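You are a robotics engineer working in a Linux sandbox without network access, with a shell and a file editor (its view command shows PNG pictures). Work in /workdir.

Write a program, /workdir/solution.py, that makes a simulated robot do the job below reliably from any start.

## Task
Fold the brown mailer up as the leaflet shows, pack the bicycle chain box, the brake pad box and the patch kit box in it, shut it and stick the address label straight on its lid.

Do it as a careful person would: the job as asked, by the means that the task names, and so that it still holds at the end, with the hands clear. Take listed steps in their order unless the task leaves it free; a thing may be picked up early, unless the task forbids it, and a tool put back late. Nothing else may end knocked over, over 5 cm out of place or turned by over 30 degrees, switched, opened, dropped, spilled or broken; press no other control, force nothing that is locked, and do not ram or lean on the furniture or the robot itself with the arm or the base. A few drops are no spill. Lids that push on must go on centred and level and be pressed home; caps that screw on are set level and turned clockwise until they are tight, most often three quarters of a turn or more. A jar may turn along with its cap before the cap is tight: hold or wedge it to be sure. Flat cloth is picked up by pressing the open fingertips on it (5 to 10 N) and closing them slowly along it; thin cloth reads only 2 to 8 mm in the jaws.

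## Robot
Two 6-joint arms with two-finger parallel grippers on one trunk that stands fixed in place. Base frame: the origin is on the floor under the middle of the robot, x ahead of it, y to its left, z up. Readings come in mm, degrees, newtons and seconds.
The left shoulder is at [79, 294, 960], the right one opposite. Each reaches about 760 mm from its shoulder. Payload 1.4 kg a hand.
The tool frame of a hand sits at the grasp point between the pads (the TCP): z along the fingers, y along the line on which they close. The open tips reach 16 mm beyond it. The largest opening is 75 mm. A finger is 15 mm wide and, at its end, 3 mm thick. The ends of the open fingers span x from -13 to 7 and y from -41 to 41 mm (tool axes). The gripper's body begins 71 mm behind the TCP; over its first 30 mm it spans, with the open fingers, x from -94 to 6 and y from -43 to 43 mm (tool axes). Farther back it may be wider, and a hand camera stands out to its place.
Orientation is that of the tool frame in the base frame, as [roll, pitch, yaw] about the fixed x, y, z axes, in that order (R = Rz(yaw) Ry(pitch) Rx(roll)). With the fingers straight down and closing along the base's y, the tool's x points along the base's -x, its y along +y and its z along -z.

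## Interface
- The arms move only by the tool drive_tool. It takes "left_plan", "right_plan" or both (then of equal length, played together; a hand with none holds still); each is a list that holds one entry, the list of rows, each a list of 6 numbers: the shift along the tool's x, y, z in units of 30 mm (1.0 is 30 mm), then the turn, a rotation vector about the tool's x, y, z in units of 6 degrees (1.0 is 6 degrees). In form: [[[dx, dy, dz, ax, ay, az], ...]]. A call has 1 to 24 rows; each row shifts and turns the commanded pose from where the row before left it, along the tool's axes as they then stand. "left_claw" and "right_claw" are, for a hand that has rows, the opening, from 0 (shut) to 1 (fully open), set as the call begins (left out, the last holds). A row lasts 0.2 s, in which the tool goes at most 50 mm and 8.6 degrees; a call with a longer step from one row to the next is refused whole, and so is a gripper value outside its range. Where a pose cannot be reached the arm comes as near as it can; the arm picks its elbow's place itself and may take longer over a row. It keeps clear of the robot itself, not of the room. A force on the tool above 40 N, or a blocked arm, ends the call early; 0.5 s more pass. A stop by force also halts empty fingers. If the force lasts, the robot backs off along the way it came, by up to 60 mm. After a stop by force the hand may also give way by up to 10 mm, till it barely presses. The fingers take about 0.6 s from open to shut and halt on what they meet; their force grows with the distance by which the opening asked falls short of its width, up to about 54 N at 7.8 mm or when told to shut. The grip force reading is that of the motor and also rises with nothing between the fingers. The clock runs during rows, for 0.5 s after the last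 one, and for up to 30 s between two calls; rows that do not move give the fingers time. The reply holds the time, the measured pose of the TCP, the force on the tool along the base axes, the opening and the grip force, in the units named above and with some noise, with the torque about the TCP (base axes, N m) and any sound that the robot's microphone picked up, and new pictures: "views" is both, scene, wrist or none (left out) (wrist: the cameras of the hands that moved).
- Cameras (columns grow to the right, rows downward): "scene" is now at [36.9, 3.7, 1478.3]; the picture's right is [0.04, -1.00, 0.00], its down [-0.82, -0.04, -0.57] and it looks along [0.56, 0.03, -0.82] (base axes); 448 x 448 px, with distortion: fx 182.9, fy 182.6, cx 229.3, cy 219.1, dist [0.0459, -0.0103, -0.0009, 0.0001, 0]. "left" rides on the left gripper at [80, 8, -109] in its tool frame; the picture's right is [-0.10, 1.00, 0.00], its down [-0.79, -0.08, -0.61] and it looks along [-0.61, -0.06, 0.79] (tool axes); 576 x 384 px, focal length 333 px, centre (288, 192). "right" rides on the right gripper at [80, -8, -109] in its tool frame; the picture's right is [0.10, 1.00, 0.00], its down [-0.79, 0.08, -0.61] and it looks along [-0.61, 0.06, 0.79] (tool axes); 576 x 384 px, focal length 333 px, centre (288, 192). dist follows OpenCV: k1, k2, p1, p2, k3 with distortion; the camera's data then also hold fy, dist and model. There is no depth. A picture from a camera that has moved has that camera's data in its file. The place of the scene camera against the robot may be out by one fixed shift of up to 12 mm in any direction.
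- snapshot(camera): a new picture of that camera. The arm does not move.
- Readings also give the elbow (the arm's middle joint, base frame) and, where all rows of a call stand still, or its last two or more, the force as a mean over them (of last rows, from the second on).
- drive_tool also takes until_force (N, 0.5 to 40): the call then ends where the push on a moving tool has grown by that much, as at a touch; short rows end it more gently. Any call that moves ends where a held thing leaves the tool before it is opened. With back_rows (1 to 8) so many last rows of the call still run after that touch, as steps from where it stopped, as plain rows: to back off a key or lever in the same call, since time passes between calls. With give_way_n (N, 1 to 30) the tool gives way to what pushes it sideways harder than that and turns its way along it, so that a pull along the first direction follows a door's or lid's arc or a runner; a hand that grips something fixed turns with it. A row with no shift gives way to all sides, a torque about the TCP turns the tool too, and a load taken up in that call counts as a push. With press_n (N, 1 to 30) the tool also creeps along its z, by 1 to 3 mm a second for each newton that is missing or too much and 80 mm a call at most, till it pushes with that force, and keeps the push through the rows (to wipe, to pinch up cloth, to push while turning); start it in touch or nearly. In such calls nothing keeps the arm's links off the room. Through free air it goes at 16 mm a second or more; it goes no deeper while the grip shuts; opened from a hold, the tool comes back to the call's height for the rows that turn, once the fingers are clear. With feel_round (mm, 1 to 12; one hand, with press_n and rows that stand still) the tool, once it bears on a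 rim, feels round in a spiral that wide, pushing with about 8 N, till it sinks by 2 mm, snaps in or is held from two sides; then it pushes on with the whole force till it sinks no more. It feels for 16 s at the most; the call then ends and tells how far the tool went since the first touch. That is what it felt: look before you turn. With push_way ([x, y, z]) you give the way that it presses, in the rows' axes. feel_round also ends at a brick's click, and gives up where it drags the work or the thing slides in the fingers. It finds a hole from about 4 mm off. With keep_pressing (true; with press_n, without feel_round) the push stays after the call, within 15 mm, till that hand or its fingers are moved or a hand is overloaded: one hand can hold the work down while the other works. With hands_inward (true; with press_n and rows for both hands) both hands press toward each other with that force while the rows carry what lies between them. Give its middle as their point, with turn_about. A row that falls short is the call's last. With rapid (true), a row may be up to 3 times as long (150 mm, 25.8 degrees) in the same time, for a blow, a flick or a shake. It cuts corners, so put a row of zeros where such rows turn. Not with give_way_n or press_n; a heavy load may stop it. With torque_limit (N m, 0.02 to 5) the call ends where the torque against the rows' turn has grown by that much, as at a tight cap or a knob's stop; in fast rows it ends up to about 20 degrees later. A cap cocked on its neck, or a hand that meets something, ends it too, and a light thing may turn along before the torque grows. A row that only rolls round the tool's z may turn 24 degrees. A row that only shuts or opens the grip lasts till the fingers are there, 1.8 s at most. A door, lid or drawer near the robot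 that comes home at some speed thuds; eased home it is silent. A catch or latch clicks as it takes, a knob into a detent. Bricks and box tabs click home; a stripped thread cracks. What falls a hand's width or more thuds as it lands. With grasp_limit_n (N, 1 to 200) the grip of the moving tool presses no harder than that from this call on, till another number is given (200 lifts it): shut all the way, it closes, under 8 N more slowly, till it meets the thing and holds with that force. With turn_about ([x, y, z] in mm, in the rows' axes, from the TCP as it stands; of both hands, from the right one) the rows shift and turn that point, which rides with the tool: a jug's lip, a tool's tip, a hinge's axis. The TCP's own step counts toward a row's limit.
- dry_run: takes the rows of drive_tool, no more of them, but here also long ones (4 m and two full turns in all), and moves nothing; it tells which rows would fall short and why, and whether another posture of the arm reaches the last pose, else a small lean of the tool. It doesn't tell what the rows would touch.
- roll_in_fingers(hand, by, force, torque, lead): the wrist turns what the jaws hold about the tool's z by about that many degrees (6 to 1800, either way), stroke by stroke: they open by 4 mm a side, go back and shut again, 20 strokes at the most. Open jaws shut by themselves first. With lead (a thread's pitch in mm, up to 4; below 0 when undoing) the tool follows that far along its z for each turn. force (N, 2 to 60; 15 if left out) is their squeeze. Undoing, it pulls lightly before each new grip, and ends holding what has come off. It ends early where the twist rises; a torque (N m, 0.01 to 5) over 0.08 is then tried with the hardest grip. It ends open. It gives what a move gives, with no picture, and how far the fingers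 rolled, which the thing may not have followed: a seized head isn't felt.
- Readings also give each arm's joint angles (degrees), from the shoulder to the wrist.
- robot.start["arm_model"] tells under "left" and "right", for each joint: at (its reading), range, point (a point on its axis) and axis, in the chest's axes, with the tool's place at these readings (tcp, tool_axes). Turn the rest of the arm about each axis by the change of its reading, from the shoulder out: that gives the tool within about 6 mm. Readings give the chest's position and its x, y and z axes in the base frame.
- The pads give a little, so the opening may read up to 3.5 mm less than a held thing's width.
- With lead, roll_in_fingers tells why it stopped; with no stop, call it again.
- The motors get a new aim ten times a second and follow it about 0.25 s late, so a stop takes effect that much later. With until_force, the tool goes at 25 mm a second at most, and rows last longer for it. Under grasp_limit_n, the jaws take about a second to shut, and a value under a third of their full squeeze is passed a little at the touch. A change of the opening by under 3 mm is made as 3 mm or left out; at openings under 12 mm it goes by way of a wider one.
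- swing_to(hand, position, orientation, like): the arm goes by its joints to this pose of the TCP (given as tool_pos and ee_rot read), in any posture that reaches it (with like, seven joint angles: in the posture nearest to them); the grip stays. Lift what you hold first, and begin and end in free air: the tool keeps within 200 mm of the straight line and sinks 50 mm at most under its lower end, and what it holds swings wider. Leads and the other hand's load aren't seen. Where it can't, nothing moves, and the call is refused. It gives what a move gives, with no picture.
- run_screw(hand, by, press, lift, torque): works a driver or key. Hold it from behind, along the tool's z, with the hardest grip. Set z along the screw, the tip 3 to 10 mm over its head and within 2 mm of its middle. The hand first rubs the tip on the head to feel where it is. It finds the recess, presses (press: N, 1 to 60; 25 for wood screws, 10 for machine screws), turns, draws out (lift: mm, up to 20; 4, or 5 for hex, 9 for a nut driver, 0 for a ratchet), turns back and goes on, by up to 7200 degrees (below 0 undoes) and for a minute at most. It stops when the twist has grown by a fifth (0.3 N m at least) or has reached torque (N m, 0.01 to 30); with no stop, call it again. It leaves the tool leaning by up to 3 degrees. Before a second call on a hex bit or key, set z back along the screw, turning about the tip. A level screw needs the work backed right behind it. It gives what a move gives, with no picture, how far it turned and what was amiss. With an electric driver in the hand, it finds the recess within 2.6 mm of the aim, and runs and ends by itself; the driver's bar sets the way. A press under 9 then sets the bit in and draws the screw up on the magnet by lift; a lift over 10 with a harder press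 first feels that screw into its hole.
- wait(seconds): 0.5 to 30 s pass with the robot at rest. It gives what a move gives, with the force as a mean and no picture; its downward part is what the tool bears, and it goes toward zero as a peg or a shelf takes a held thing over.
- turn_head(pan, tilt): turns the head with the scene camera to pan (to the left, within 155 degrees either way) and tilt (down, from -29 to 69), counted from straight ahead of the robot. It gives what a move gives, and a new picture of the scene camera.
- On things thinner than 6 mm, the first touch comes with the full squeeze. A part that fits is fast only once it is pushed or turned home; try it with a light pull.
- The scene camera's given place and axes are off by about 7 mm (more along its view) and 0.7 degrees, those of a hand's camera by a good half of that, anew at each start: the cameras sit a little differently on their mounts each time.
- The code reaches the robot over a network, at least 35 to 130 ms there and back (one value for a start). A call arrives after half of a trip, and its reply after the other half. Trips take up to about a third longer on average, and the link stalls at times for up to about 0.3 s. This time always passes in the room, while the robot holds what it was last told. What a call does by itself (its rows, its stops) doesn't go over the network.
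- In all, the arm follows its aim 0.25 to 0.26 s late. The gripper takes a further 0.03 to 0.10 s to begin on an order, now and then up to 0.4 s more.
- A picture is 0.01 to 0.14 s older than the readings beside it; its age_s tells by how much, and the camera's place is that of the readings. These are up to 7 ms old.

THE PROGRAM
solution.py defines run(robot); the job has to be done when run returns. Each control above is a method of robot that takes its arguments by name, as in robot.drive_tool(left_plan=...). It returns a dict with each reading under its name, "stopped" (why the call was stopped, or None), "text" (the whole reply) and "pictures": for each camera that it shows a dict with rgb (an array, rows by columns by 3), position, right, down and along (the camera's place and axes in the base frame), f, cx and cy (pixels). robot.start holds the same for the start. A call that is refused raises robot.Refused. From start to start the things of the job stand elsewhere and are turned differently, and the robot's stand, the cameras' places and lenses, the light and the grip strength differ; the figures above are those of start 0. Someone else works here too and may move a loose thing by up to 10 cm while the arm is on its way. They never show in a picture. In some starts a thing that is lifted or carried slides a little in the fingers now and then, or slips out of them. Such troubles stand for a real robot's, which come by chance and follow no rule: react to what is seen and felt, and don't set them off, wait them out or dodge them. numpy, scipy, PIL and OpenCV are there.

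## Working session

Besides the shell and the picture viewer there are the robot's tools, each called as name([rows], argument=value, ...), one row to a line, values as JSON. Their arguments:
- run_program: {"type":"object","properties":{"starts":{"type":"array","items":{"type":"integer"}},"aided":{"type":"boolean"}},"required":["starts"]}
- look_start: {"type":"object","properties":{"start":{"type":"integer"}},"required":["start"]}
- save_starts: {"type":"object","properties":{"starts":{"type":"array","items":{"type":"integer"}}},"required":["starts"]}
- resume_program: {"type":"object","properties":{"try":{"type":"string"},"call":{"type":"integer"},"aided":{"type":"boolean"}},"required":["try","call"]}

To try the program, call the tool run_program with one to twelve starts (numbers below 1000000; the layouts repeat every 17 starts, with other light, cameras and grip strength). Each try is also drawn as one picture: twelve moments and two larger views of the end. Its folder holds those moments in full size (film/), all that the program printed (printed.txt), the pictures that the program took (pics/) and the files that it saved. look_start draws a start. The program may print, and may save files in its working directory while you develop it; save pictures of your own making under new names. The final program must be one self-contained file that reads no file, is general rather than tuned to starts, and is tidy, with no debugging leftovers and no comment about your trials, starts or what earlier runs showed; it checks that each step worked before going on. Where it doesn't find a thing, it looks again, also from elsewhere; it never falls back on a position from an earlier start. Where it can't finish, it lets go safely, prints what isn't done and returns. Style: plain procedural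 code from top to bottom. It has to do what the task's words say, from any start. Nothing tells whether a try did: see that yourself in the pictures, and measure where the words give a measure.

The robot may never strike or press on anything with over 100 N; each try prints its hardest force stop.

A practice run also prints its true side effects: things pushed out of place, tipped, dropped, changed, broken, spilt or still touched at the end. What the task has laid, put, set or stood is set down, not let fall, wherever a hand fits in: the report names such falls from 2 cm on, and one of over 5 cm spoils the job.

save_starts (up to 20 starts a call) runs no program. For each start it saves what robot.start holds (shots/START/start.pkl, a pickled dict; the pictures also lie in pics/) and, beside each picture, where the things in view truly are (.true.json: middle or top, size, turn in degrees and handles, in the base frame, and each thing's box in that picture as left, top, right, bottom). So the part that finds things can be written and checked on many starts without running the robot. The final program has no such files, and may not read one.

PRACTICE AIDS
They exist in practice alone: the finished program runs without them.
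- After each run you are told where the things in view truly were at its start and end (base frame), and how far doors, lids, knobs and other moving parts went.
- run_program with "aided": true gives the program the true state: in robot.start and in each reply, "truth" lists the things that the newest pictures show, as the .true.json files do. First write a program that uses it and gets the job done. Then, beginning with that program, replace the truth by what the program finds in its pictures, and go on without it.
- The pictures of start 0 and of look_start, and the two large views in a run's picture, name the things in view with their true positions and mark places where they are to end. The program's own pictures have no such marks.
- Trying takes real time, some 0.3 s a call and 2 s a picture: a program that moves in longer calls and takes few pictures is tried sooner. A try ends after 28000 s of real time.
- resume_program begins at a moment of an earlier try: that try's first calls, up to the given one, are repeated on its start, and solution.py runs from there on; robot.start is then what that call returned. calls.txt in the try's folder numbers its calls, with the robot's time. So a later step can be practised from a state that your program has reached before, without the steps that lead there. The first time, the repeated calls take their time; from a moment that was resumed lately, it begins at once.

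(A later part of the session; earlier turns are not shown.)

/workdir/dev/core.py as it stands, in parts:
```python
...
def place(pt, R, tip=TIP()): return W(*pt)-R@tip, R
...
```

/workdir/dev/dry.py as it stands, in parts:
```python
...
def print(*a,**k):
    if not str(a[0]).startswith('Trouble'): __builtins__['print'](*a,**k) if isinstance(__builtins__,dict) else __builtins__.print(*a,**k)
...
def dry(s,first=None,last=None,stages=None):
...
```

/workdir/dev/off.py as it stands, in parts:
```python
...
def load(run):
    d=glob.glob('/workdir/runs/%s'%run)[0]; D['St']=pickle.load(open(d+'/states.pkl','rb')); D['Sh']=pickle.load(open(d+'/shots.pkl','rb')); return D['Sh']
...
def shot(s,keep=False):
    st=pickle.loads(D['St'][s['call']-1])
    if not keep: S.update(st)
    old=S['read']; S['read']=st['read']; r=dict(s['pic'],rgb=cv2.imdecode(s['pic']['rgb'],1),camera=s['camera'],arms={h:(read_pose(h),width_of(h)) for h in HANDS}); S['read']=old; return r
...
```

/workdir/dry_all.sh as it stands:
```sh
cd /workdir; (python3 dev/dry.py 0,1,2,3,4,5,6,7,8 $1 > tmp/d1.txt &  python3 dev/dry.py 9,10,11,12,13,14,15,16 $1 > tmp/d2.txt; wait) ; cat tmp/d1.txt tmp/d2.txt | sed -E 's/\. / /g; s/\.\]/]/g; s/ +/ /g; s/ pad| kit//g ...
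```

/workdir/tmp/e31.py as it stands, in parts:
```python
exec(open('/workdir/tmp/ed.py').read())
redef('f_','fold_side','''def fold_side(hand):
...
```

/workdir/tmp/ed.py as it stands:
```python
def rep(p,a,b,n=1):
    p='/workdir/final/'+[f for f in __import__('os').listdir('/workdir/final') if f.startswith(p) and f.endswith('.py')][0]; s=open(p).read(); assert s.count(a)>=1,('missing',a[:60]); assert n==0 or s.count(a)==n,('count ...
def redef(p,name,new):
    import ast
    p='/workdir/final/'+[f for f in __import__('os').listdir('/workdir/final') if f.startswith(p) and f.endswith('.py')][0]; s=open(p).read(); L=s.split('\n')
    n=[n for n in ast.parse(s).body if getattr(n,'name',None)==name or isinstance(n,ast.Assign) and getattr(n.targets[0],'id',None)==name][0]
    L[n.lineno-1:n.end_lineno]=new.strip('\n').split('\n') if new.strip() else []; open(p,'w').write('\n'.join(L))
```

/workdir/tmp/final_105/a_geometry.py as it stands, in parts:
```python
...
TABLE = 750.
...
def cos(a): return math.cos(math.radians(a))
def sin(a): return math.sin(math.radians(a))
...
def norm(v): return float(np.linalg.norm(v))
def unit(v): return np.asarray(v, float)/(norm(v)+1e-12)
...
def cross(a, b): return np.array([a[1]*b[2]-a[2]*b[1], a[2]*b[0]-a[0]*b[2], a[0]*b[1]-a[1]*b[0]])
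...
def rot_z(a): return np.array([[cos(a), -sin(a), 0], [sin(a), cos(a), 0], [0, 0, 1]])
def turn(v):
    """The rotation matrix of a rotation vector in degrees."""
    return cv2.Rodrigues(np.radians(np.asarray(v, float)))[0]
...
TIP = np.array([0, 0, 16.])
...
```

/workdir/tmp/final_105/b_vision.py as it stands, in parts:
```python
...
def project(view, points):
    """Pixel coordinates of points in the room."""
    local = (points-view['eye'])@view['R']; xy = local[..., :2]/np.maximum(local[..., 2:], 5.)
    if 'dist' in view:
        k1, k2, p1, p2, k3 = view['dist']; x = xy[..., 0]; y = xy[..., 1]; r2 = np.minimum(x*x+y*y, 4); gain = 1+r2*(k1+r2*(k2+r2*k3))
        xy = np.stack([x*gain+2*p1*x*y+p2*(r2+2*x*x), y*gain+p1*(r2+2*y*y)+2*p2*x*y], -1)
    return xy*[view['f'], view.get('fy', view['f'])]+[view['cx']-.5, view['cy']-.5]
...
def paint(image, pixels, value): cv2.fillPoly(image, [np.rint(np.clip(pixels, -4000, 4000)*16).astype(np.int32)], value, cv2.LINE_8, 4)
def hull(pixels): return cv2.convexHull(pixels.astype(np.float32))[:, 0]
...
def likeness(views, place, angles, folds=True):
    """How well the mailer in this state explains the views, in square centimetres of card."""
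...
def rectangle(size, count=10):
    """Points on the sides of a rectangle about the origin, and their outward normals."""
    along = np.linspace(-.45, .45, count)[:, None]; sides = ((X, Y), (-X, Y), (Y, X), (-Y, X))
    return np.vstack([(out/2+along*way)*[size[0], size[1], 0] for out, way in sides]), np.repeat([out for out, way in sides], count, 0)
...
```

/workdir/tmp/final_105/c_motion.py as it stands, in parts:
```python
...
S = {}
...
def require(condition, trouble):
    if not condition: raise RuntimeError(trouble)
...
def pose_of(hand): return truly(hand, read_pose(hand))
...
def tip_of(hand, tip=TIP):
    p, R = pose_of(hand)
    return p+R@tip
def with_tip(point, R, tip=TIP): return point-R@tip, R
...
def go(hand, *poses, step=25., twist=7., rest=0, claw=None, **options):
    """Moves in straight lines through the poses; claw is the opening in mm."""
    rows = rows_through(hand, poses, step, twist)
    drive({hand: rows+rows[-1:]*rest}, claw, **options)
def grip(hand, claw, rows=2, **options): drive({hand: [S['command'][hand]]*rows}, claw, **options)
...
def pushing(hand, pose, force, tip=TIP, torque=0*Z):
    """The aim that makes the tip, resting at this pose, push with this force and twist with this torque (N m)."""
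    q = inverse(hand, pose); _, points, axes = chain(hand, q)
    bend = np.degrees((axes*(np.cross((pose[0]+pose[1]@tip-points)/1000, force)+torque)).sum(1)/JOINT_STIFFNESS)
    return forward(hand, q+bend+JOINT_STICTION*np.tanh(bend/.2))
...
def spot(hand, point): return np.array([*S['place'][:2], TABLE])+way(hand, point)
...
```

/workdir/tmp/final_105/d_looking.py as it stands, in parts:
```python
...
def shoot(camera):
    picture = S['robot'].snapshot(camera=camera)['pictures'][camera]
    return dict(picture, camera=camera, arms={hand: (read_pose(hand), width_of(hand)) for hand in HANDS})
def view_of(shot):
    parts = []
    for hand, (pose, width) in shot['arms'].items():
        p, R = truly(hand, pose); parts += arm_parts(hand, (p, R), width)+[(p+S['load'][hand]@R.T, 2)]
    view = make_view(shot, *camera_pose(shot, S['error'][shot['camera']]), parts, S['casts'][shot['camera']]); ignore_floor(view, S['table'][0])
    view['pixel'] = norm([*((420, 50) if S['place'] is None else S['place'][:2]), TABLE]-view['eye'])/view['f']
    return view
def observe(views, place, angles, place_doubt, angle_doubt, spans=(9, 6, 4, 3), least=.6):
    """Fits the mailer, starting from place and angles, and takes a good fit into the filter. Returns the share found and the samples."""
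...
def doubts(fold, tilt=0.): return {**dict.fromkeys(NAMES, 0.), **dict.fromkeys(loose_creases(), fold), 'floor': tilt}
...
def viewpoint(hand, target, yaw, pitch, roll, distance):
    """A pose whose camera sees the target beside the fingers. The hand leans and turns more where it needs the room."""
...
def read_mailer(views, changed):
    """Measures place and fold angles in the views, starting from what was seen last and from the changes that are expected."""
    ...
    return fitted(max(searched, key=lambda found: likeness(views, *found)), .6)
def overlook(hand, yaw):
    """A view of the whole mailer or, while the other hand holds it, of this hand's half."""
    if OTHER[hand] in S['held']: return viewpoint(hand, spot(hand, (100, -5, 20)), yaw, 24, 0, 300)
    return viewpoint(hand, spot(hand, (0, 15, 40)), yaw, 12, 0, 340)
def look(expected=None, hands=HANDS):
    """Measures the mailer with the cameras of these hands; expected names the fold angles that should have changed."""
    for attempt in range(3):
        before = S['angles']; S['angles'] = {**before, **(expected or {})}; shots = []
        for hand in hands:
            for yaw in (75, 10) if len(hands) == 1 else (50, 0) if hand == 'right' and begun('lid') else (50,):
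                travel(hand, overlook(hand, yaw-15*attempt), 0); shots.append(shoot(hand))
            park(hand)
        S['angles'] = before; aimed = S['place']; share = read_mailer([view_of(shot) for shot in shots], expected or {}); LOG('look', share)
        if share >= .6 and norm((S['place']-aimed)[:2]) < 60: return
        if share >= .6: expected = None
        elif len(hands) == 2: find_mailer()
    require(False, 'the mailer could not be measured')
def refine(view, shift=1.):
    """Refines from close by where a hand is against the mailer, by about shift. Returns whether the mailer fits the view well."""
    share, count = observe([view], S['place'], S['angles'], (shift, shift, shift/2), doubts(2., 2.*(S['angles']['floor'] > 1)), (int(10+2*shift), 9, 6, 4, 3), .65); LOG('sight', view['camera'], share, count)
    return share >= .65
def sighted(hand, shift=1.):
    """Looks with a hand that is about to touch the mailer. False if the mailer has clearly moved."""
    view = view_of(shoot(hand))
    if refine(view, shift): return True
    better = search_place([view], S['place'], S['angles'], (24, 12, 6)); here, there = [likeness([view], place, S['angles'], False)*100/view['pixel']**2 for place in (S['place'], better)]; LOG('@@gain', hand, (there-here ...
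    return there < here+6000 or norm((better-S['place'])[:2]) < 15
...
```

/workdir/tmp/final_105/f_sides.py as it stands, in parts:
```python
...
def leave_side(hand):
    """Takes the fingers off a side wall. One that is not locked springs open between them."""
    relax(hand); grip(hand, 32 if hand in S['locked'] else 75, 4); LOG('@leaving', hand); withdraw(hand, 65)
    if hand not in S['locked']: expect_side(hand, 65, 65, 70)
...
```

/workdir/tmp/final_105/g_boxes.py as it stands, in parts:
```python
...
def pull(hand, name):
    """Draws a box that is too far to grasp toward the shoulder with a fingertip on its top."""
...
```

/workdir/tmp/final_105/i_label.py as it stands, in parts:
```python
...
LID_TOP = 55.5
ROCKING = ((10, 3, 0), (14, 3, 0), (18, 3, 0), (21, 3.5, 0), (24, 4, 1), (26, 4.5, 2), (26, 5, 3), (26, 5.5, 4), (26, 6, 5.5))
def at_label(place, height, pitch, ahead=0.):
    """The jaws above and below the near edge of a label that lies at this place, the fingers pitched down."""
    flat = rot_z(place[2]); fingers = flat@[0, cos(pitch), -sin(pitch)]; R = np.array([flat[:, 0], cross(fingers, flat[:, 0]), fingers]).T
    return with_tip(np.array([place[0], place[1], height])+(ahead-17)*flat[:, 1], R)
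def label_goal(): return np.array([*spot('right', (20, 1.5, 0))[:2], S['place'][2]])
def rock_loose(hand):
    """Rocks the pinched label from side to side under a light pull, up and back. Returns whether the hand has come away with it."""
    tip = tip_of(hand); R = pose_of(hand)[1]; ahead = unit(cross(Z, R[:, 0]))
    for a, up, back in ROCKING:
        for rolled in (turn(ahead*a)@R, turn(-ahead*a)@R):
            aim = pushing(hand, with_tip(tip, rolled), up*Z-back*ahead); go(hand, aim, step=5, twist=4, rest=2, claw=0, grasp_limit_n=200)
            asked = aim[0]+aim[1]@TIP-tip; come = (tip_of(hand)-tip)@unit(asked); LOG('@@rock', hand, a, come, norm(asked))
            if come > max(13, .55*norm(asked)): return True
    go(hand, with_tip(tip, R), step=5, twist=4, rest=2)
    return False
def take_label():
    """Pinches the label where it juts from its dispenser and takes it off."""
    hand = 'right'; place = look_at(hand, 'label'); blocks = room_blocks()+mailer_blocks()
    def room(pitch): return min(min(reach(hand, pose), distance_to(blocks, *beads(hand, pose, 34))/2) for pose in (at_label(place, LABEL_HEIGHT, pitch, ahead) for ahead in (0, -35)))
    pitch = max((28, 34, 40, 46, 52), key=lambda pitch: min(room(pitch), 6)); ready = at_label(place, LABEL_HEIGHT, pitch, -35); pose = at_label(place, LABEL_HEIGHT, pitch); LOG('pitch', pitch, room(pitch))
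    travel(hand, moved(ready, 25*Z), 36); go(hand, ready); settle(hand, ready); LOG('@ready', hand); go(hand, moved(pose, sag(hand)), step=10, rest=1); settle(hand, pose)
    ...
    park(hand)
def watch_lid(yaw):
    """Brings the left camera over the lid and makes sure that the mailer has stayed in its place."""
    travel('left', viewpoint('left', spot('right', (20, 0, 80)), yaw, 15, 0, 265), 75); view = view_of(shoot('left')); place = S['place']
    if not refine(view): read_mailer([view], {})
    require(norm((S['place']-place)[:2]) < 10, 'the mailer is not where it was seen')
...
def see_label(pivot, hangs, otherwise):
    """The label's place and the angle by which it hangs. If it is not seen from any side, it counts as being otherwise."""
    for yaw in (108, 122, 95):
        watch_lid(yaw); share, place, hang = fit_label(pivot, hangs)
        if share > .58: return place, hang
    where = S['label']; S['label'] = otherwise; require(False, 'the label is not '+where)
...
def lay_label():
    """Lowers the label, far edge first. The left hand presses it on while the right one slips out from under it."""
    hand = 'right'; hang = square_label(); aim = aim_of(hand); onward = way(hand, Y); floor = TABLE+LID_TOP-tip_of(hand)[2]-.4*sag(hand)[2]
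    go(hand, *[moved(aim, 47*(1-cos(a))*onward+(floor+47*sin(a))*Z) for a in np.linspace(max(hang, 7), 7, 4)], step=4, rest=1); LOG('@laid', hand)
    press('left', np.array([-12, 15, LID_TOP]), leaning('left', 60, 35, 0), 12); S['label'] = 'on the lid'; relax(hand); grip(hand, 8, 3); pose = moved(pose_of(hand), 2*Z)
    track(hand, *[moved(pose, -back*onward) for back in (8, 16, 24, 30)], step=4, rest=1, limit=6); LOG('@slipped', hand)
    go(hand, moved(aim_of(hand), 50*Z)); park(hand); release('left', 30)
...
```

```bash
cd /workdir; cat > tmp/e106.py <<'E'
exec(open('/workdir/tmp/ed.py').read())
rep('d_','''def overlook(hand, yaw):''','''def sprung(views, hand):
    """Whether a side wall that counts as locked clearly stands open."""
    opened = [{**S['angles'], hand+' outer': outer, hand+' top': 56, hand+' inner': 62} for outer in (45, 55, 65)]
    return max(likeness(views, S['place'], angles, False) for angles in opened) > likeness(views, S['place'], S['angles'], False)+6*len(views)
def overlook(hand, yaw):''')
rep('d_','''share = read_mailer([view_of(shot) for shot in shots], expected or {}); LOG('look', share)
''','''views = [view_of(shot) for shot in shots]; share = read_mailer(views, expected or {}); LOG('look', share)
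        for hand in sorted(S['locked']):
            if share >= .6 and len(hands) == 2 and not S['shut'] and sprung(views, hand):
                S['locked'].remove(hand); share = read_mailer([view_of(shot) for shot in shots], {hand+' outer': 55, hand+' top': 56, hand+' inner': 62}); LOG('SPRUNG', hand); LOG('look', share)
''')
rep('f_',"grip(hand, 32 if hand in S['locked'] else 75, 4)","grip(hand, 75, 4)")
redef('i_','rock_loose','''def rock_loose(hand):
    """Rocks the pinched label from side to side under a light pull, up and back. Returns whether the hand has come away with it.

    The dispenser may rock along, so the label is free only if it also follows a level pull."""
    tip = tip_of(hand); R = pose_of(hand)[1]; ahead = unit(cross(Z, R[:, 0]))
    def follows(roll, up, back):
        aim = pushing(hand, with_tip(tip, turn(ahead*roll)@R), up*Z-back*ahead); go(hand, aim, step=5, twist=4, rest=2, claw=0, grasp_limit_n=200)
        asked = aim[0]+aim[1]@TIP-tip; come = (tip_of(hand)-tip)@unit(asked); LOG('@@rock', hand, roll, come, norm(asked))
        return come > max(13, .55*norm(asked))
    for roll, up, back in ROCKING:
        for side in (1, -1):
            if follows(side*roll, up, back) and follows(0, 4.5, 0): return True
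    go(hand, with_tip(tip, R), step=5, twist=4, rest=2)
    return False
''')
rep('i_','(ahead-17)','(ahead-19)')
rep('i_',"47*(1-cos(a))*onward+(floor+47*sin(a))*Z","49*(1-cos(a))*onward+(floor+49*sin(a))*Z")
redef('i_','watch_lid','''def watch_lid(yaw, height):
    """Brings the left camera over the lid and makes sure that the mailer has stayed in its place. The label, at this height, hides a part of it."""
    travel('left', viewpoint('left', spot('right', (20, 0, 80)), yaw, 15, 0, 265), 75); view = view_of(shoot('left')); place = S['place']
    rim = rectangle((100, 70))[0]@rot_z(place[2]).T+label_goal()*[1, 1, 0]; hidden = hull(project(view, np.vstack([rim+z*Z for z in (TABLE+LID_TOP, height)])))
    paint(view['free'], hidden, 0); paint(view['card'], hidden, 0)
    if not refine(view): read_mailer([view], {})
    require(norm((S['place']-place)[:2]) < 10, 'the mailer is not where it was seen')
''')
rep('i_',"watch_lid(yaw); share","watch_lid(yaw, pivot[2]); share")
E
python3 tmp/e106.py; cat > tmp/s43.py <<'E'
exec(open('/workdir/dev/off.py').read())
import os
LOG=lambda *a:None
def travel(*a): pass
for run in sorted(glob.glob('/workdir/runs/'+sys.argv[1])):
    run=os.path.basename(run); Sh=load(run); out=[]
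    for s in [s for s in Sh if 'watch_lid' in s['by'][-3:] and 'shoot' in s['by']]:
        res=''
        for off in ((0,0,0),(0,40,0),(0,-40,0),(25,0,0),(0,80,0),(0,-80,0)):
            sh=shot(s); shoot=lambda c: sh; inhand=S['label']=='in the hand'; h=tip_of('right')[2] if inhand else TABLE+LID_TOP; S['place']=S['place']+off; p=S['place'].copy()
            real=globals().setdefault('real',refine); got_=[]
            def refine(v,shift=1.):
                share,count=observe([v], S['place'], S['angles'], (shift, shift, shift/2), doubts(2., 0), (int(10+2*shift), 9, 6, 4, 3), .65); got_.append(share); return share>=.65
            try: watch_lid(108,h); res+=' ok%.2f'%got_[0]
            except RuntimeError: res+=' MV%.2f'%got_[0]
            if not inhand: break
        print(run[-3:],s['call'],'H' if inhand else 'L',res,flush=True)
E
(python3 tmp/s43.py '105_start6[01]*' > tmp/o1.txt 2>&1 & python3 tmp/s43.py '105_start62[2-9]' > tmp/o2.txt 2>&1; wait); cat tmp/o1.txt tmp/o2.txt
```

```text
612 858 H  ok0.91 ok0.77 MV0.49 ok0.00 ok0.46 MV0.00
612 865 H  ok0.91 ok0.75 MV0.55 ok0.00 ok0.00 MV0.20
612 884 L  ok0.93
612 913 L  ok0.94
613 936 H  ok0.72 ok0.57 MV0.53 ok0.00 ok0.48 ok0.44
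613 941 H  ok0.70 ok0.57 MV0.59 ok0.00 ok0.47 MV0.43
613 946 H  ok0.72 ok0.55 MV0.64 MV0.00 ok0.50 MV0.43
613 965 L  ok0.75
613 994 L  ok0.76
615 992 H  ok0.87 ok0.73 ok0.54 ok0.00 ok0.61 MV0.35
615 997 H  ok0.88 ok0.73 ok0.59 ok0.00 ok0.61 MV0.44
615 1016 L  ok0.77
615 1045 L  ok0.87
617 863 H  ok0.89 ok0.59 MV0.56 ok0.00 ok0.55 MV0.46
617 870 H  ok0.71 ok0.57 ok0.68 ok0.00 ok0.48 MV0.41
617 875 H  ok0.72 ok0.55 ok0.68 MV0.00 ok0.48 MV0.44
617 894 L  ok0.81
617 923 L  ok0.80
622 987 H  ok0.06 ok0.05 MV0.09 MV0.00 ok0.00 ok0.08
622 994 H  MV0.10 ok0.02 MV0.10 MV0.00 ok0.00 ok0.09
622 1029 H  ok0.53 ok0.46 ok0.43 ok0.00 MV0.50 ok0.35
622 1036 H  ok0.53 ok0.43 ok0.40 ok0.00 ok0.47 ok0.33
622 1055 L  ok0.77
622 1082 L  ok0.75
625 966 H  ok0.89 ok0.73 ok0.64 ok0.00 ok0.52 MV0.31
625 973 H  ok0.90 ok0.73 MV0.64 ok0.00 ok0.48 MV0.31
625 992 L  ok0.93
625 1020 L  ok0.94
626 945 H  ok0.69 ok0.60 MV0.46 MV0.00 ok0.64 MV0.31
626 974 H  ok0.67 ok0.55 MV0.46 MV0.00 ok0.63 MV0.31
626 981 H  ok0.67 ok0.58 MV0.45 ok0.00 ok0.56 MV0.30
626 986 H  ok0.68 ok0.58 MV0.46 ok0.00 ok0.55 MV0.31
626 1005 L  ok0.78
626 1034 L  ok0.80
627 984 H  ok0.76 MV0.60 MV0.50 ok0.00 ok0.62 MV0.30
627 988 H  ok0.78 MV0.55 MV0.48 ok0.00 ok0.55 MV0.30
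627 1007 L  ok0.86
627 1036 L  ok0.77
628 1010 H  ok0.66 ok0.55 MV0.47 ok0.00 ok0.48 MV0.30
628 1041 H  ok0.71 ok0.56 MV0.36 MV0.00 ok0.57 MV0.36
628 1073 H  ok0.65 ok0.58 MV0.46 ok0.00 ok0.59 MV0.31
628 1078 H  ok0.65 ok0.58 MV0.44 ok0.00 ok0.57 MV0.32
628 1097 L  ok0.77
628 1126 L  ok0.79
```

```bash
cd /workdir; cat > tmp/e106b.py <<'E'
exec(open('/workdir/tmp/ed.py').read())
rep('d_','by about shift. Returns whether the mailer fits the view well."""','by about shift. Returns the share of its outline found."""')
rep('d_',"    return share >= .65\n","    return share\n")
rep('d_',"if refine(view, shift): return True","if refine(view, shift) >= .65: return True")
rep('i_',"""paint(view['card'], hidden, 0)
    if not refine(view): read_mailer([view], {})
    require(norm((S['place']-place)[:2]) < 10,""","""paint(view['card'], hidden, 0); share = refine(view)
    if share < .62: read_mailer([view], {})
    require(share > .36 and norm((S['place']-place)[:2]) < 10,""")
E
python3 tmp/e106b.py; grep -n "refine" final/* dev/dry.py | cut -c1-160; cat > tmp/s43.py <<'E'
exec(open('/workdir/dev/off.py').read())
import os
LOG=lambda *a:None
def travel(*a): pass
def refine(v): return .5
for run in sorted(glob.glob('/workdir/runs/'+sys.argv[1])):
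    run=os.path.basename(run); Sh=load(run); res=''
    for s in [s for s in Sh if 'watch_lid' in s['by'][-3:] and 'shoot' in s['by']]:
        sh=shot(s); shoot=lambda c: sh; inhand=S['label']=='in the hand'; h=tip_of('right')[2] if inhand else TABLE+LID_TOP; p=S['place'].copy()
        try: watch_lid(108,h); res+=' ok'
        except RuntimeError: res+=' MV'
        res+=str((S['place']-p).round().astype(int))
    print(run[-3:],res,flush=True)
E
(python3 tmp/s43.py '105_start6[01]*' > tmp/o1.txt 2>&1 & python3 tmp/s43.py '105_start62[2-9]' > tmp/o2.txt 2>&1; wait); cat tmp/o1.txt tmp/o2.txt
```

```text
final/d_looking.py:157:def refine(view, shift=1.):
final/d_looking.py:164:    if refine(view, shift) >= .65: return True
final/i_label.py:37:    paint(view['free'], hidden, 0); paint(view['card'], hidden, 0); share = refine(view)
dev/dry.py:77:def refine(v,s=1): return True
612  ok[-2 -1  0] ok[-1  0  0] ok[ 0  1 -1] ok[ 0 -2  0]
613  ok[-2 -1  0] ok[-1 -1  0] ok[-1 -1  0] ok[-1  0  0] ok[ 1 -2  0]
615  ok[-1 -2  0] ok[ 0 -1  0] ok[ 0  2 -1] ok[1 0 0]
617  ok[-1  2  0] ok[-1  0  0] ok[0 0 0] ok[0 1 0] ok[ 1 -1  0]
619 
622  ok[0 0 0] MV[-16  42  -6] ok[0 0 0] ok[0 0 0] ok[-2  0  0] ok[ 0 -3  0]
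625  ok[-1 -2  0] ok[-1 -2  0] ok[ 0  0 -1] ok[ 1 -3 -1]
626  ok[-2  2  0] ok[-1 -3  0] ok[-2  0  0] ok[-1 -4  0] ok[-1  0  0] ok[ 1 -2  0]
627  ok[-1 -1  0] ok[0 0 0] ok[-1  1 -1] ok[ 0 -1  0]
628  ok[ 1 -4  0] ok[0 2 0] ok[-1  2  0] ok[-1  2  0] ok[ 0 -1  0] ok[ 1 -2  0]
```

```bash
cd /workdir; sed -i 's/def refine(v,s=1): return True/def refine(v,s=1): return 1./' dev/dry.py; grep -n "watch_lid\|sprung" dev/dry.py; sh dry_all.sh 2>&1 | tail -22 | cut -c1-170; cat mk.sh
```

```text
 feeder r shift_box>pick 2; feeder r shift_box>set_down 0
== 2 calls 545 t 1019 y76 | shift chain [426 272 -77] 0 [540 360 -30] | pull brake [560 260 -150] | shift brake [470 267 -150] 0 [480 300 0] | route hold_top left [0, 4, 
== 3 calls 528 t 989 y76 | shift patch [432 -236 -165] 0 [440 -280 0] | route hold_top left [0, 4, 1] 4 | pitch 28 28.9 | TROUBLE [('lay_label', 68), ('square_label', 61)
== 4 calls 528 t 991 y76 | shift chain [457 357 -156] 0 [450 420 0] | route hold_top left [0, 4, 1] 4 | pitch 28 28.9 | TROUBLE [('lay_label', 68), ('square_label', 61), 
== 5 calls 533 t 1008 y86 | shift brake [359 370 -67] 0 [350 440 0] | pull chain [641 286 -68] | route hold_top left [0, 4, 1] 4 | pitch 28 28.9 | TROUBLE [('lay_label', 
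== 6 calls 576 t 1140 y76 | shift patch [444 -169 -140] 0 [440 -280 0] | pull brake [626 315 -103] | route hold_top left [0, 4, 1] 4 | pitch 28 28.9 | TROUBLE [('lay_labe
== 7 calls 550 t 1048 y86 | shift chain [360 280 -56] 0 [540 320 30] | shift brake [469 208 -97] 20 [620 260 0] | route hold_top left [0, 4, 1] 4 | pitch 40 8.2 | TROUBLE
== 8 calls 529 t 1001 y96 | shift chain [405 350 -73] 0 [410 440 0] | route hold_top left [0, 4, 1] 4 | pitch 28 24.8 | TROUBLE [('lay_label', 68), ('square_label', 61), 
 gap park>travel 10
== 9 calls 550 t 1043 y96 | shift brake [377 361 -174] 0 [370 440 0] | shift patch [438 -170 -178] 20 [430 -260 0] | route hold_top left [0, 4, 1] 4 | pitch 28 11.9 | TRO
 feeder r shift_box>pick 9; gap park>travel 10
== 10 calls 540 t 1010 y76 | shift brake [435 343 -25] 0 [530 340 0] | shift chain [598 227 -74] 30 [610 260 0] | route hold_top left [0, 4, 1] 4 | pitch 28 18.9 | TROUBL
== 11 calls 539 t 1005 y76 | shift brake [434 372 -51] 0 [430 420 0] | shift patch [333 -180 -81] 0 [350 -280 0] | route hold_top left [0, 4, 1] 4 | pitch 28 15.3 | TROUB
 pushlimit r follows>pushing -4; limit r rock_loose>follows 0 j6
== 12 calls 533 t 1002 y76 | shift patch [405 -228 -153] 0 [410 -280 0] | pull brake [646 288 -110] | route pick left [0, 6, 3, 1] 4 | route hold_top left [0, 4, 1] 4 | p
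== 13 calls 541 t 1018 y86 | shift chain [384 372 -35] 0 [390 440 0] | shift patch [389 -115 -169] 10 [390 -260 0] | route hold_top left [0, 4, 1] 4 | pitch 28 11.8 | TRO
 limit r rock_loose>follows 0 j6; pushlimit r follows>pushing -5
== 14 calls 539 t 1010 y76 | shift chain [347 275 -16] 0 [560 300 90] | shift brake [479 351 -106] 0 [520 400 0] | route hold_top left [0, 4, 1] 4 | pitch 28 23.5 | TROUB
== 15 calls 542 t 1011 y36 | shift chain [395 282 -135] 20 [570 340 0] | shift brake [511 257 -126] 0 [550 240 90] | route hold_top left [0, 4, 1] 4 | pitch 28 13.4 | TRO
 limit r bend_tuck 0 j4; limit r rock_loose>follows 0 j6; pushlimit r follows>pushing -5
== 16 calls 540 t 1013 y96 | shift chain [420 349 -180] 0 [410 440 0] | shift patch [367 -165 -62] 0 [370 -260 0] | route hold_top left [0, 4, 1] 4 | pitch 28 15.0 | TROU
 gap park>travel 10
cd /workdir; cat final/[a-z]_*.py "$@" dev/hooks.py > solution.py; python3 -m py_compile solution.py
```

```bash
cd /workdir; cat dry_all.sh; sed -n 55,110p dev/dry.py | cut -c1-260
```

```text
cd /workdir; (python3 dev/dry.py 0,1,2,3,4,5,6,7,8 $1 > tmp/d1.txt &  python3 dev/dry.py 9,10,11,12,13,14,15,16 $1 > tmp/d2.txt; wait) ; cat tmp/d1.txt tmp/d2.txt | sed -E 's/\. / /g; s/\.\]/]/g; s/ +/ /g; s/ pad| kit//g; s/\[ /[/g' | grep -v '^ *$' | cut -c1-450
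        for yaw in (75,10) if len(hands)==1 else (50,0) if hand=='right' and begun('lid') else (50,): travel(hand,overlook(hand,yaw),0)
        park(hand)
def look_pose(hand,a): return viewpoint(hand, spot(hand, (0, 15, 40)), 50, 12, 0, 340)
def sight(hand): pass
real_pushing=pushing
def pushing(hand,pose,force,tip=TIP,torque=0*Z):
    r=reach(hand,real_pushing(hand,pose,force,tip,torque))
    if r<0: S['robot'].warn('pushlimit '+hand[0],r)
    return pose
def print(*a,**k):
    if not str(a[0]).startswith('Trouble'): __builtins__['print'](*a,**k) if isinstance(__builtins__,dict) else __builtins__.print(*a,**k)
def look_at(hand,name): D['name']=name; return S['things'][name]
def shoot(h): return None
def view_of(s): return None
def spot_thing(n,v,p=None): return p,1
def fit_label(pivot,hangs): return 1,label_goal(),10
def watch(hand,l,t): expect({'lid':l,'tuck':t})
def overhang(hand,name): travel(hand, viewpoint(hand, spot('right', STOWAGE[name][0]), 10, 0, 0, 300), 0); return 0*X
def fit_block(v,g,*a): return g,1
def box_contrast(*a): pass
def sight(hand,s=1): pass
def sighted(hand,s=1): return True
def refine(v,s=1): return 1.
real_rock=rock_loose
def rock_loose(hand): real_rock(hand); return True
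def LOG(tag,*a):
    if tag=='TROUBLE': D['ev'].append('TROUBLE %s %s'%([(f.name,f.lineno) for f in traceback.extract_tb(a[0].__traceback__)[1:4]],a[0])); raise KeyError('stop')
    if tag=='route' and a[2]<6: D['ev'].append('route %s %s %s %d'%(traceback.extract_stack()[-4].name,a[0],[int(i) for i in a[1]],a[2]))
    if tag=='@laid': D['laid']=1
    if tag=='stages': D['ev'].append('y%d'%a[1][1])
    if tag in('shift','pull','pitch'): D['ev'].append(tag+' '+' '.join(fmt(x.round() if isinstance(x,np.ndarray) else x)[:40].replace('bicycle ','').replace(' box','') for x in a))
def dry(s,first=None,last=None,stages=None):
    st=pickle.load(open(f'/workdir/shots/{s}/start.pkl','rb')); F=Fake(st); begin(F); T=truths(s); S['place']=T['brown mailer']; S['place'][2]=wrap(S['place'][2]+90)-90; D['ev']=[]; D['laid']=0; D['tries']=4
    S['table']=np.array([EDGES[s],RIGHTS[s],RIGHTS[s]+950.])
    for n in BOXES: keep_thing(n,T[n])
    keep_thing('label',T['address label']); choose_stages(); S['stages'].update(stages or {})
    try:
        park(*HANDS)
        if first: first(); F.seen={}
        work(last)
    except KeyError as e: pass
    except Exception as e: D['ev'].append('CRASH %s %r'%([(f.name,f.lineno) for f in traceback.extract_tb(sys.exc_info()[2])[-4:]],e))
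    return F
def report(s,F):
    print('==',s,'calls',F.n,'t',round(F.t),{k:v.round().astype(int).tolist() for k,v in S['stages'].items()} if D.get('showstages') else '',' | '.join(D['ev'])); print('   ','; '.join('%s %s %d%s'%(*k,v[0],' '+v[1] if v[1] else '') for k,v in F.seen.items()),
if __name__=='__main__' and len(sys.argv)>1:
    for s in map(int,sys.argv[1].split(',')): report(s,dry(s,last=sys.argv[2] if len(sys.argv)>2 else None))
```

```bash
cd /workdir; python3 - <<'E'
s=open('dev/dry.py').read()
s=s.replace("def view_of(s): return None","def view_of(s): return {'free':0,'card':0}\ndef paint(*a): pass\ndef project(v,p): return np.random.rand(*p.shape[:-1],2)")
open('dev/dry.py','w').write(s)
E
sh dry_all.sh 2>&1 | grep -o -E "^== [0-9]+ calls [0-9]+|TROUBLE.*|CRASH.*" | tr '\n' ' ' | cut -c1-900; cp -r final tmp/final_106; sh mk.sh
```

```text
== 0 calls 561 == 1 calls 584 == 2 calls 578 == 3 calls 561 == 4 calls 561 == 5 calls 566 == 6 calls 609 == 7 calls 583 == 8 calls 562 == 9 calls 583 == 10 calls 573 == 11 calls 572 == 12 calls 566 == 13 calls 574 == 14 calls 572 == 15 calls 575 == 16 calls 573 
```

run_program(starts=[714,716,717,718,720,721,722,723,724,725,726,730], aided=false)

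```text
start 714: the program ran to its end; ended at 1584 s after 948 calls; force stops 0; side effects: none; picture: runs/106_start714/film.png
truly, at the start (base frame, mm): brown mailer middle [489.0, -9.0, 751.0], turned -64.0 degrees; bicycle chain box middle [526.0, 278.0, 760.0], turned 155.0 degrees; brown mailer inside top [493.0, -7.0, 753.0], turned -64.0 degrees; brake pad box middle [481.0, 412.0, 759.0], turned -81.0 degrees; patch kit box middle [412.0, -264.0, 760.0], turned -2.0 degrees; address label middle [525.0, -269.0, 826.0], turned -106.0 degrees; brown mailer front wall middle [421.0, -42.0, 751.0], turned to 0.0 degrees (shut 90.0, open 0.0); brown mailer right front ear middle [468.0, -137.0, 751.0], turned to -0.0 degrees (shut 90.0, open 0.0); brown mailer left front ear middle [375.0, 54.0, 751.0], turned to -0.0 degrees (shut 90.0, open 0.0); brown mailer right outer wall middle [540.0, -113.0, 751.0], turned to -0.0 degrees (shut 90.0, open 0.0); brown mailer right wall top middle [554.0, -141.0, 751.0], turned to -0.0 degrees (shut 90.0, open 0.0); brown mailer left outer wall middle [438.0, 96.0, 751.0], turned to -0.0 degrees (shut 90.0, open 0.0); brown mailer right inner wall middle [567.0, -168.0, 751.0], turned to -0.0 degrees (shut 90.0, open 0.0); brown mailer left wall top middle [425.0, 123.0, 751.0], turned to -0.0 degrees (shut 90.0, open 0.0); label feeder middle [576.0, -283.0, 787.0], turned -106.0 degrees; brown mailer back wall middle [558.0, 25.0, 751.0], turned to -0.0 degrees (shut 90.0, open 0.0)
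truly, at the end (base frame, mm): address label middle [408.0, 43.0, 806.0], turned -88.0 degrees; brown mailer left wall top middle [403.0, 150.0, 806.0], turned to 94.0 degrees (shut 90.0, open 0.0); brown mailer left outer wall middle [403.0, 153.0, 779.0], turned to 89.5 degrees (shut 90.0, open 0.0); brown mailer left inner wall middle [403.0, 146.0, 779.0], turned to 85.3 degrees (shut 90.0, open 0.0); brown mailer front wall middle [355.0, 64.0, 779.0], turned to 89.1 degrees (shut 90.0, open 0.0); brown mailer tuck flap middle [358.0, 64.0, 778.0], turned to 88.0 degrees (shut 90.0, open 0.0); brown mailer lid middle [404.0, 64.0, 804.0], turned to 91.5 degrees (shut 90.0, open 0.0); brown mailer right wall top middle [405.0, -21.0, 807.0], turned to 84.7 degrees (shut 90.0, open 0.0); brown mailer back wall middle [452.0, 65.0, 779.0], turned to 91.3 degrees (shut 90.0, open 0.0); brown mailer right outer wall middle [405.0, -24.0, 779.0], turned to 89.5 degrees (shut 90.0, open 0.0); brown mailer right inner wall middle [405.0, -17.0, 780.0], turned to 94.5 degrees (shut 90.0, open 0.0); label feeder middle [576.0, -286.0, 787.0], turned -105.0 degrees
truly, parts that move: brown mailer front wall turns from 90 (shut) to 0 (open) degrees: 0 at the start, -3 to 151.8 on the way, 89.1 at the end; brown mailer right front ear turns from 90 (shut) to 0 (open) degrees: -0 at the start, -40.2 to 137.6 on the way, 89.4 at the end; brown mailer left front ear turns from 90 (shut) to 0 (open) degrees: -0 at the start, -40.2 to 138.4 on the way, 89.4 at the end; brown mailer right outer wall turns from 90 (shut) to 0 (open) degrees: -0 at the start, -0 to 90.6 on the way, 89.5 at the end; brown mailer right wall top turns from 90 (shut) to 0 (open) degrees: -0 at the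 start, -0 to 99 on the way, 84.7 at the end; brown mailer left outer wall turns from 90 (shut) to 0 (open) degrees: -0 at the start, -0 to 90.5 on the way, 89.5 at the end; brown mailer right inner wall turns from 90 (shut) to 0 (open) degrees: -0 at the start, -0.1 to 107.4 on the way, 94.5 at the end; brown mailer left wall top turns from 90 (shut) to 0 (open) degrees: -0 at the start, -0 to 98.8 on the way, 94 at the end
The mailer is packed, shut and labelled.

start 716: the program ran to its end; ended at 1737 s after 1016 calls; force stops 0; side effects: none; picture: runs/106_start716/film.png
truly, at the start (base frame, mm): brown mailer middle [465.0, -18.0, 751.0], turned -94.0 degrees; bicycle chain box middle [426.0, 272.0, 760.0], turned 103.0 degrees; brown mailer inside top [469.0, -19.0, 753.0], turned -94.0 degrees; brake pad box middle [596.0, 279.0, 759.0], turned 172.0 degrees; patch kit box middle [453.0, -437.0, 760.0], turned 0.0 degrees; address label middle [599.0, -314.0, 826.0], turned -80.0 degrees; brown mailer left front ear middle [398.0, 93.0, 751.0], turned to -0.0 degrees (shut 90.0, open 0.0); brown mailer right front ear middle [382.0, -118.0, 751.0], turned to -0.0 degrees (shut 90.0, open 0.0); brown mailer front wall middle [389.0, -13.0, 751.0], turned to 0.0 degrees (shut 90.0, open 0.0); brown mailer left wall top middle [476.0, 128.0, 751.0], turned to -0.0 degrees (shut 90.0, open 0.0); brown mailer left outer wall middle [474.0, 97.0, 751.0], turned to -0.0 degrees (shut 90.0, open 0.0); brown mailer left inner wall middle [478.0, 158.0, 751.0], turned to -0.0 degrees (shut 90.0, open 0.0); brown mailer right outer wall middle [456.0, -134.0, 751.0], turned to -0.0 degrees (shut 90.0, open 0.0); brown mailer right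 wall top middle [454.0, -165.0, 751.0], turned to -0.0 degrees (shut 90.0, open 0.0); brown mailer right inner wall middle [452.0, -195.0, 751.0], turned to -0.0 degrees (shut 90.0, open 0.0); brown mailer left back ear middle [548.0, 82.0, 751.0], turned to 0.0 degrees (shut 90.0, open 0.0)
truly, at the end (base frame, mm): address label middle [414.0, 34.0, 806.0], turned -92.0 degrees; brown mailer left wall top middle [417.0, 140.0, 806.0], turned to 93.9 degrees (shut 90.0, open 0.0); brown mailer left outer wall middle [417.0, 143.0, 779.0], turned to 89.5 degrees (shut 90.0, open 0.0); brown mailer left inner wall middle [417.0, 136.0, 779.0], turned to 85.3 degrees (shut 90.0, open 0.0); brown mailer front wall middle [364.0, 56.0, 779.0], turned to 89.1 degrees (shut 90.0, open 0.0); brown mailer tuck flap middle [367.0, 56.0, 778.0], turned to 88.0 degrees (shut 90.0, open 0.0); brown mailer lid middle [414.0, 54.0, 804.0], turned to 91.5 degrees (shut 90.0, open 0.0); brown mailer right wall top middle [411.0, -31.0, 807.0], turned to 85.5 degrees (shut 90.0, open 0.0); brown mailer right outer wall middle [411.0, -34.0, 779.0], turned to 89.5 degrees (shut 90.0, open 0.0); brown mailer right inner wall middle [411.0, -27.0, 780.0], turned to 93.7 degrees (shut 90.0, open 0.0); brown mailer back wall middle [462.0, 53.0, 779.0], turned to 91.3 degrees (shut 90.0, open 0.0); label feeder middle [653.0, -306.0, 787.0], turned -79.0 degrees
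truly, parts that move: brown mailer left front ear turns from 90 (shut) to 0 (open) degrees: -0 at the start, -27.6 to 135.7 on the way, 89.4 at the end; brown mailer right front ear turns from 90 (shut) to 0 (open) degrees: -0 at the start, -27.6 to 139.6 on the way, 89.4 at the end; brown mailer front wall turns from 90 (shut) to 0 (open) degrees: 0 at the start, -14 to 148 on the way, 89.1 at the end; brown mailer left wall top turns from 90 (shut) to 0 (open) degrees: -0 at the start, -0 to 99.1 on the way, 93.9 at the end; brown mailer left outer wall turns from 90 (shut) to 0 (open) degrees: -0 at the start, -0 to 90.4 on the way, 89.5 at the end; brown mailer left inner wall turns from 90 (shut) to 0 (open) degrees: -0 at the start, -0 to 105.4 on the way, 85.3 at the end; brown mailer right outer wall turns from 90 (shut) to 0 (open) degrees: -0 at the start, -0 to 90.7 on the way, 89.5 at the end; brown mailer right wall top turns from 90 (shut) to 0 (open) degrees: -0 at the start, -0 to 99.3 on the way, 85.5 at the end
Trouble while laying the label on: the label is not in the hand
The mailer is packed, shut and labelled.

start 717: the program ran to its end; ended at 1657 s after 954 calls; force stops 0; side effects: none; picture: runs/106_start717/film.png
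truly, at the start (base frame, mm): brown mailer middle [450.0, 140.0, 751.0], turned -102.0 degrees; bicycle chain box middle [445.0, 431.0, 760.0], turned 139.0 degrees; brown mailer inside top [454.0, 139.0, 753.0], turned -102.0 degrees; brake pad box middle [559.0, 384.0, 759.0], turned -171.0 degrees; patch kit box middle [432.0, -236.0, 760.0], turned 15.0 degrees; address label middle [669.0, -158.0, 826.0], turned -82.0 degrees; brown mailer left front ear middle [399.0, 260.0, 751.0], turned to -0.0 degrees (shut 90.0, open 0.0); brown mailer right front ear middle [354.0, 52.0, 751.0], turned to -0.0 degrees (shut 90.0, open 0.0); brown mailer right inner wall middle [413.0, -33.0, 751.0], turned to -0.0 degrees (shut 90.0, open 0.0); brown mailer right wall top middle [419.0, -3.0, 751.0], turned to -0.0 degrees (shut 90.0, open 0.0); brown mailer left wall top middle [481.0, 284.0, 751.0], turned to -0.0 degrees (shut 90.0, open 0.0); brown mailer left outer wall middle [474.0, 254.0, 751.0], turned to -0.0 degrees (shut 90.0, open 0.0); brown mailer front wall middle [376.0, 156.0, 751.0], turned to 0.0 degrees (shut 90.0, open 0.0); brown mailer left inner wall middle [487.0, 313.0, 751.0], turned to -0.0 degrees (shut 90.0, open 0.0); brown mailer right outer wall middle [426.0, 27.0, 751.0], turned to -0.0 degrees (shut 90.0, open 0.0); brown mailer left back ear middle [546.0, 228.0, 751.0], turned to 0.0 degrees (shut 90.0, open 0.0)
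truly, at the end (base frame, mm): address label middle [399.0, 48.0, 806.0], turned -100.0 degrees; brown mailer left wall top middle [415.0, 154.0, 806.0], turned to 94.0 degrees (shut 90.0, open 0.0); brown mailer left outer wall middle [415.0, 158.0, 779.0], turned to 89.5 degrees (shut 90.0, open 0.0); brown mailer left inner wall middle [414.0, 151.0, 779.0], turned to 85.3 degrees (shut 90.0, open 0.0); brown mailer front wall middle [353.0, 78.0, 779.0], turned to 89.1 degrees (shut 90.0, open 0.0); brown mailer tuck flap middle [356.0, 78.0, 778.0], turned to 88.0 degrees (shut 90.0, open 0.0); brown mailer lid middle [402.0, 70.0, 804.0], turned to 91.5 degrees (shut 90.0, open 0.0); brown mailer right wall top middle [388.0, -14.0, 807.0], turned to 85.3 degrees (shut 90.0, open 0.0); brown mailer right outer wall middle [387.0, -17.0, 779.0], turned to 89.5 degrees (shut 90.0, open 0.0); brown mailer back wall middle [449.0, 63.0, 779.0], turned to 91.3 degrees (shut 90.0, open 0.0); brown mailer right inner wall middle [388.0, -10.0, 780.0], turned to 93.9 degrees (shut 90.0, open 0.0)
truly, parts that move: brown mailer left front ear turns from 90 (shut) to 0 (open) degrees: -0 at the start, -27.9 to 136.1 on the way, 89.4 at the end; brown mailer right front ear turns from 90 (shut) to 0 (open) degrees: -0 at the start, -27.9 to 136.4 on the way, 89.4 at the end; brown mailer right inner wall turns from 90 (shut) to 0 (open) degrees: -0 at the start, -0.1 to 110.6 on the way, 93.9 at the end; brown mailer right wall top turns from 90 (shut) to 0 (open) degrees: -0 at the start, -0 to 99.3 on the way, 85.3 at the end; brown mailer left wall top turns from 90 (shut) to 0 (open) degrees: -0 at the start, -0 to 99.4 on the way, 94 at the end; brown mailer left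 outer wall turns from 90 (shut) to 0 (open) degrees: -0 at the start, -0 to 90.5 on the way, 89.5 at the end; brown mailer front wall turns from 90 (shut) to 0 (open) degrees: 0 at the start, -0.9 to 148.6 on the way, 89.1 at the end; brown mailer left inner wall turns from 90 (shut) to 0 (open) degrees: -0 at the start, -0 to 108.6 on the way, 85.3 at the end
The mailer is packed, shut and labelled.

start 718: the program ran to its end; ended at 1949 s after 1068 calls; force stops 0; side effects: none; picture: runs/106_start718/film.png
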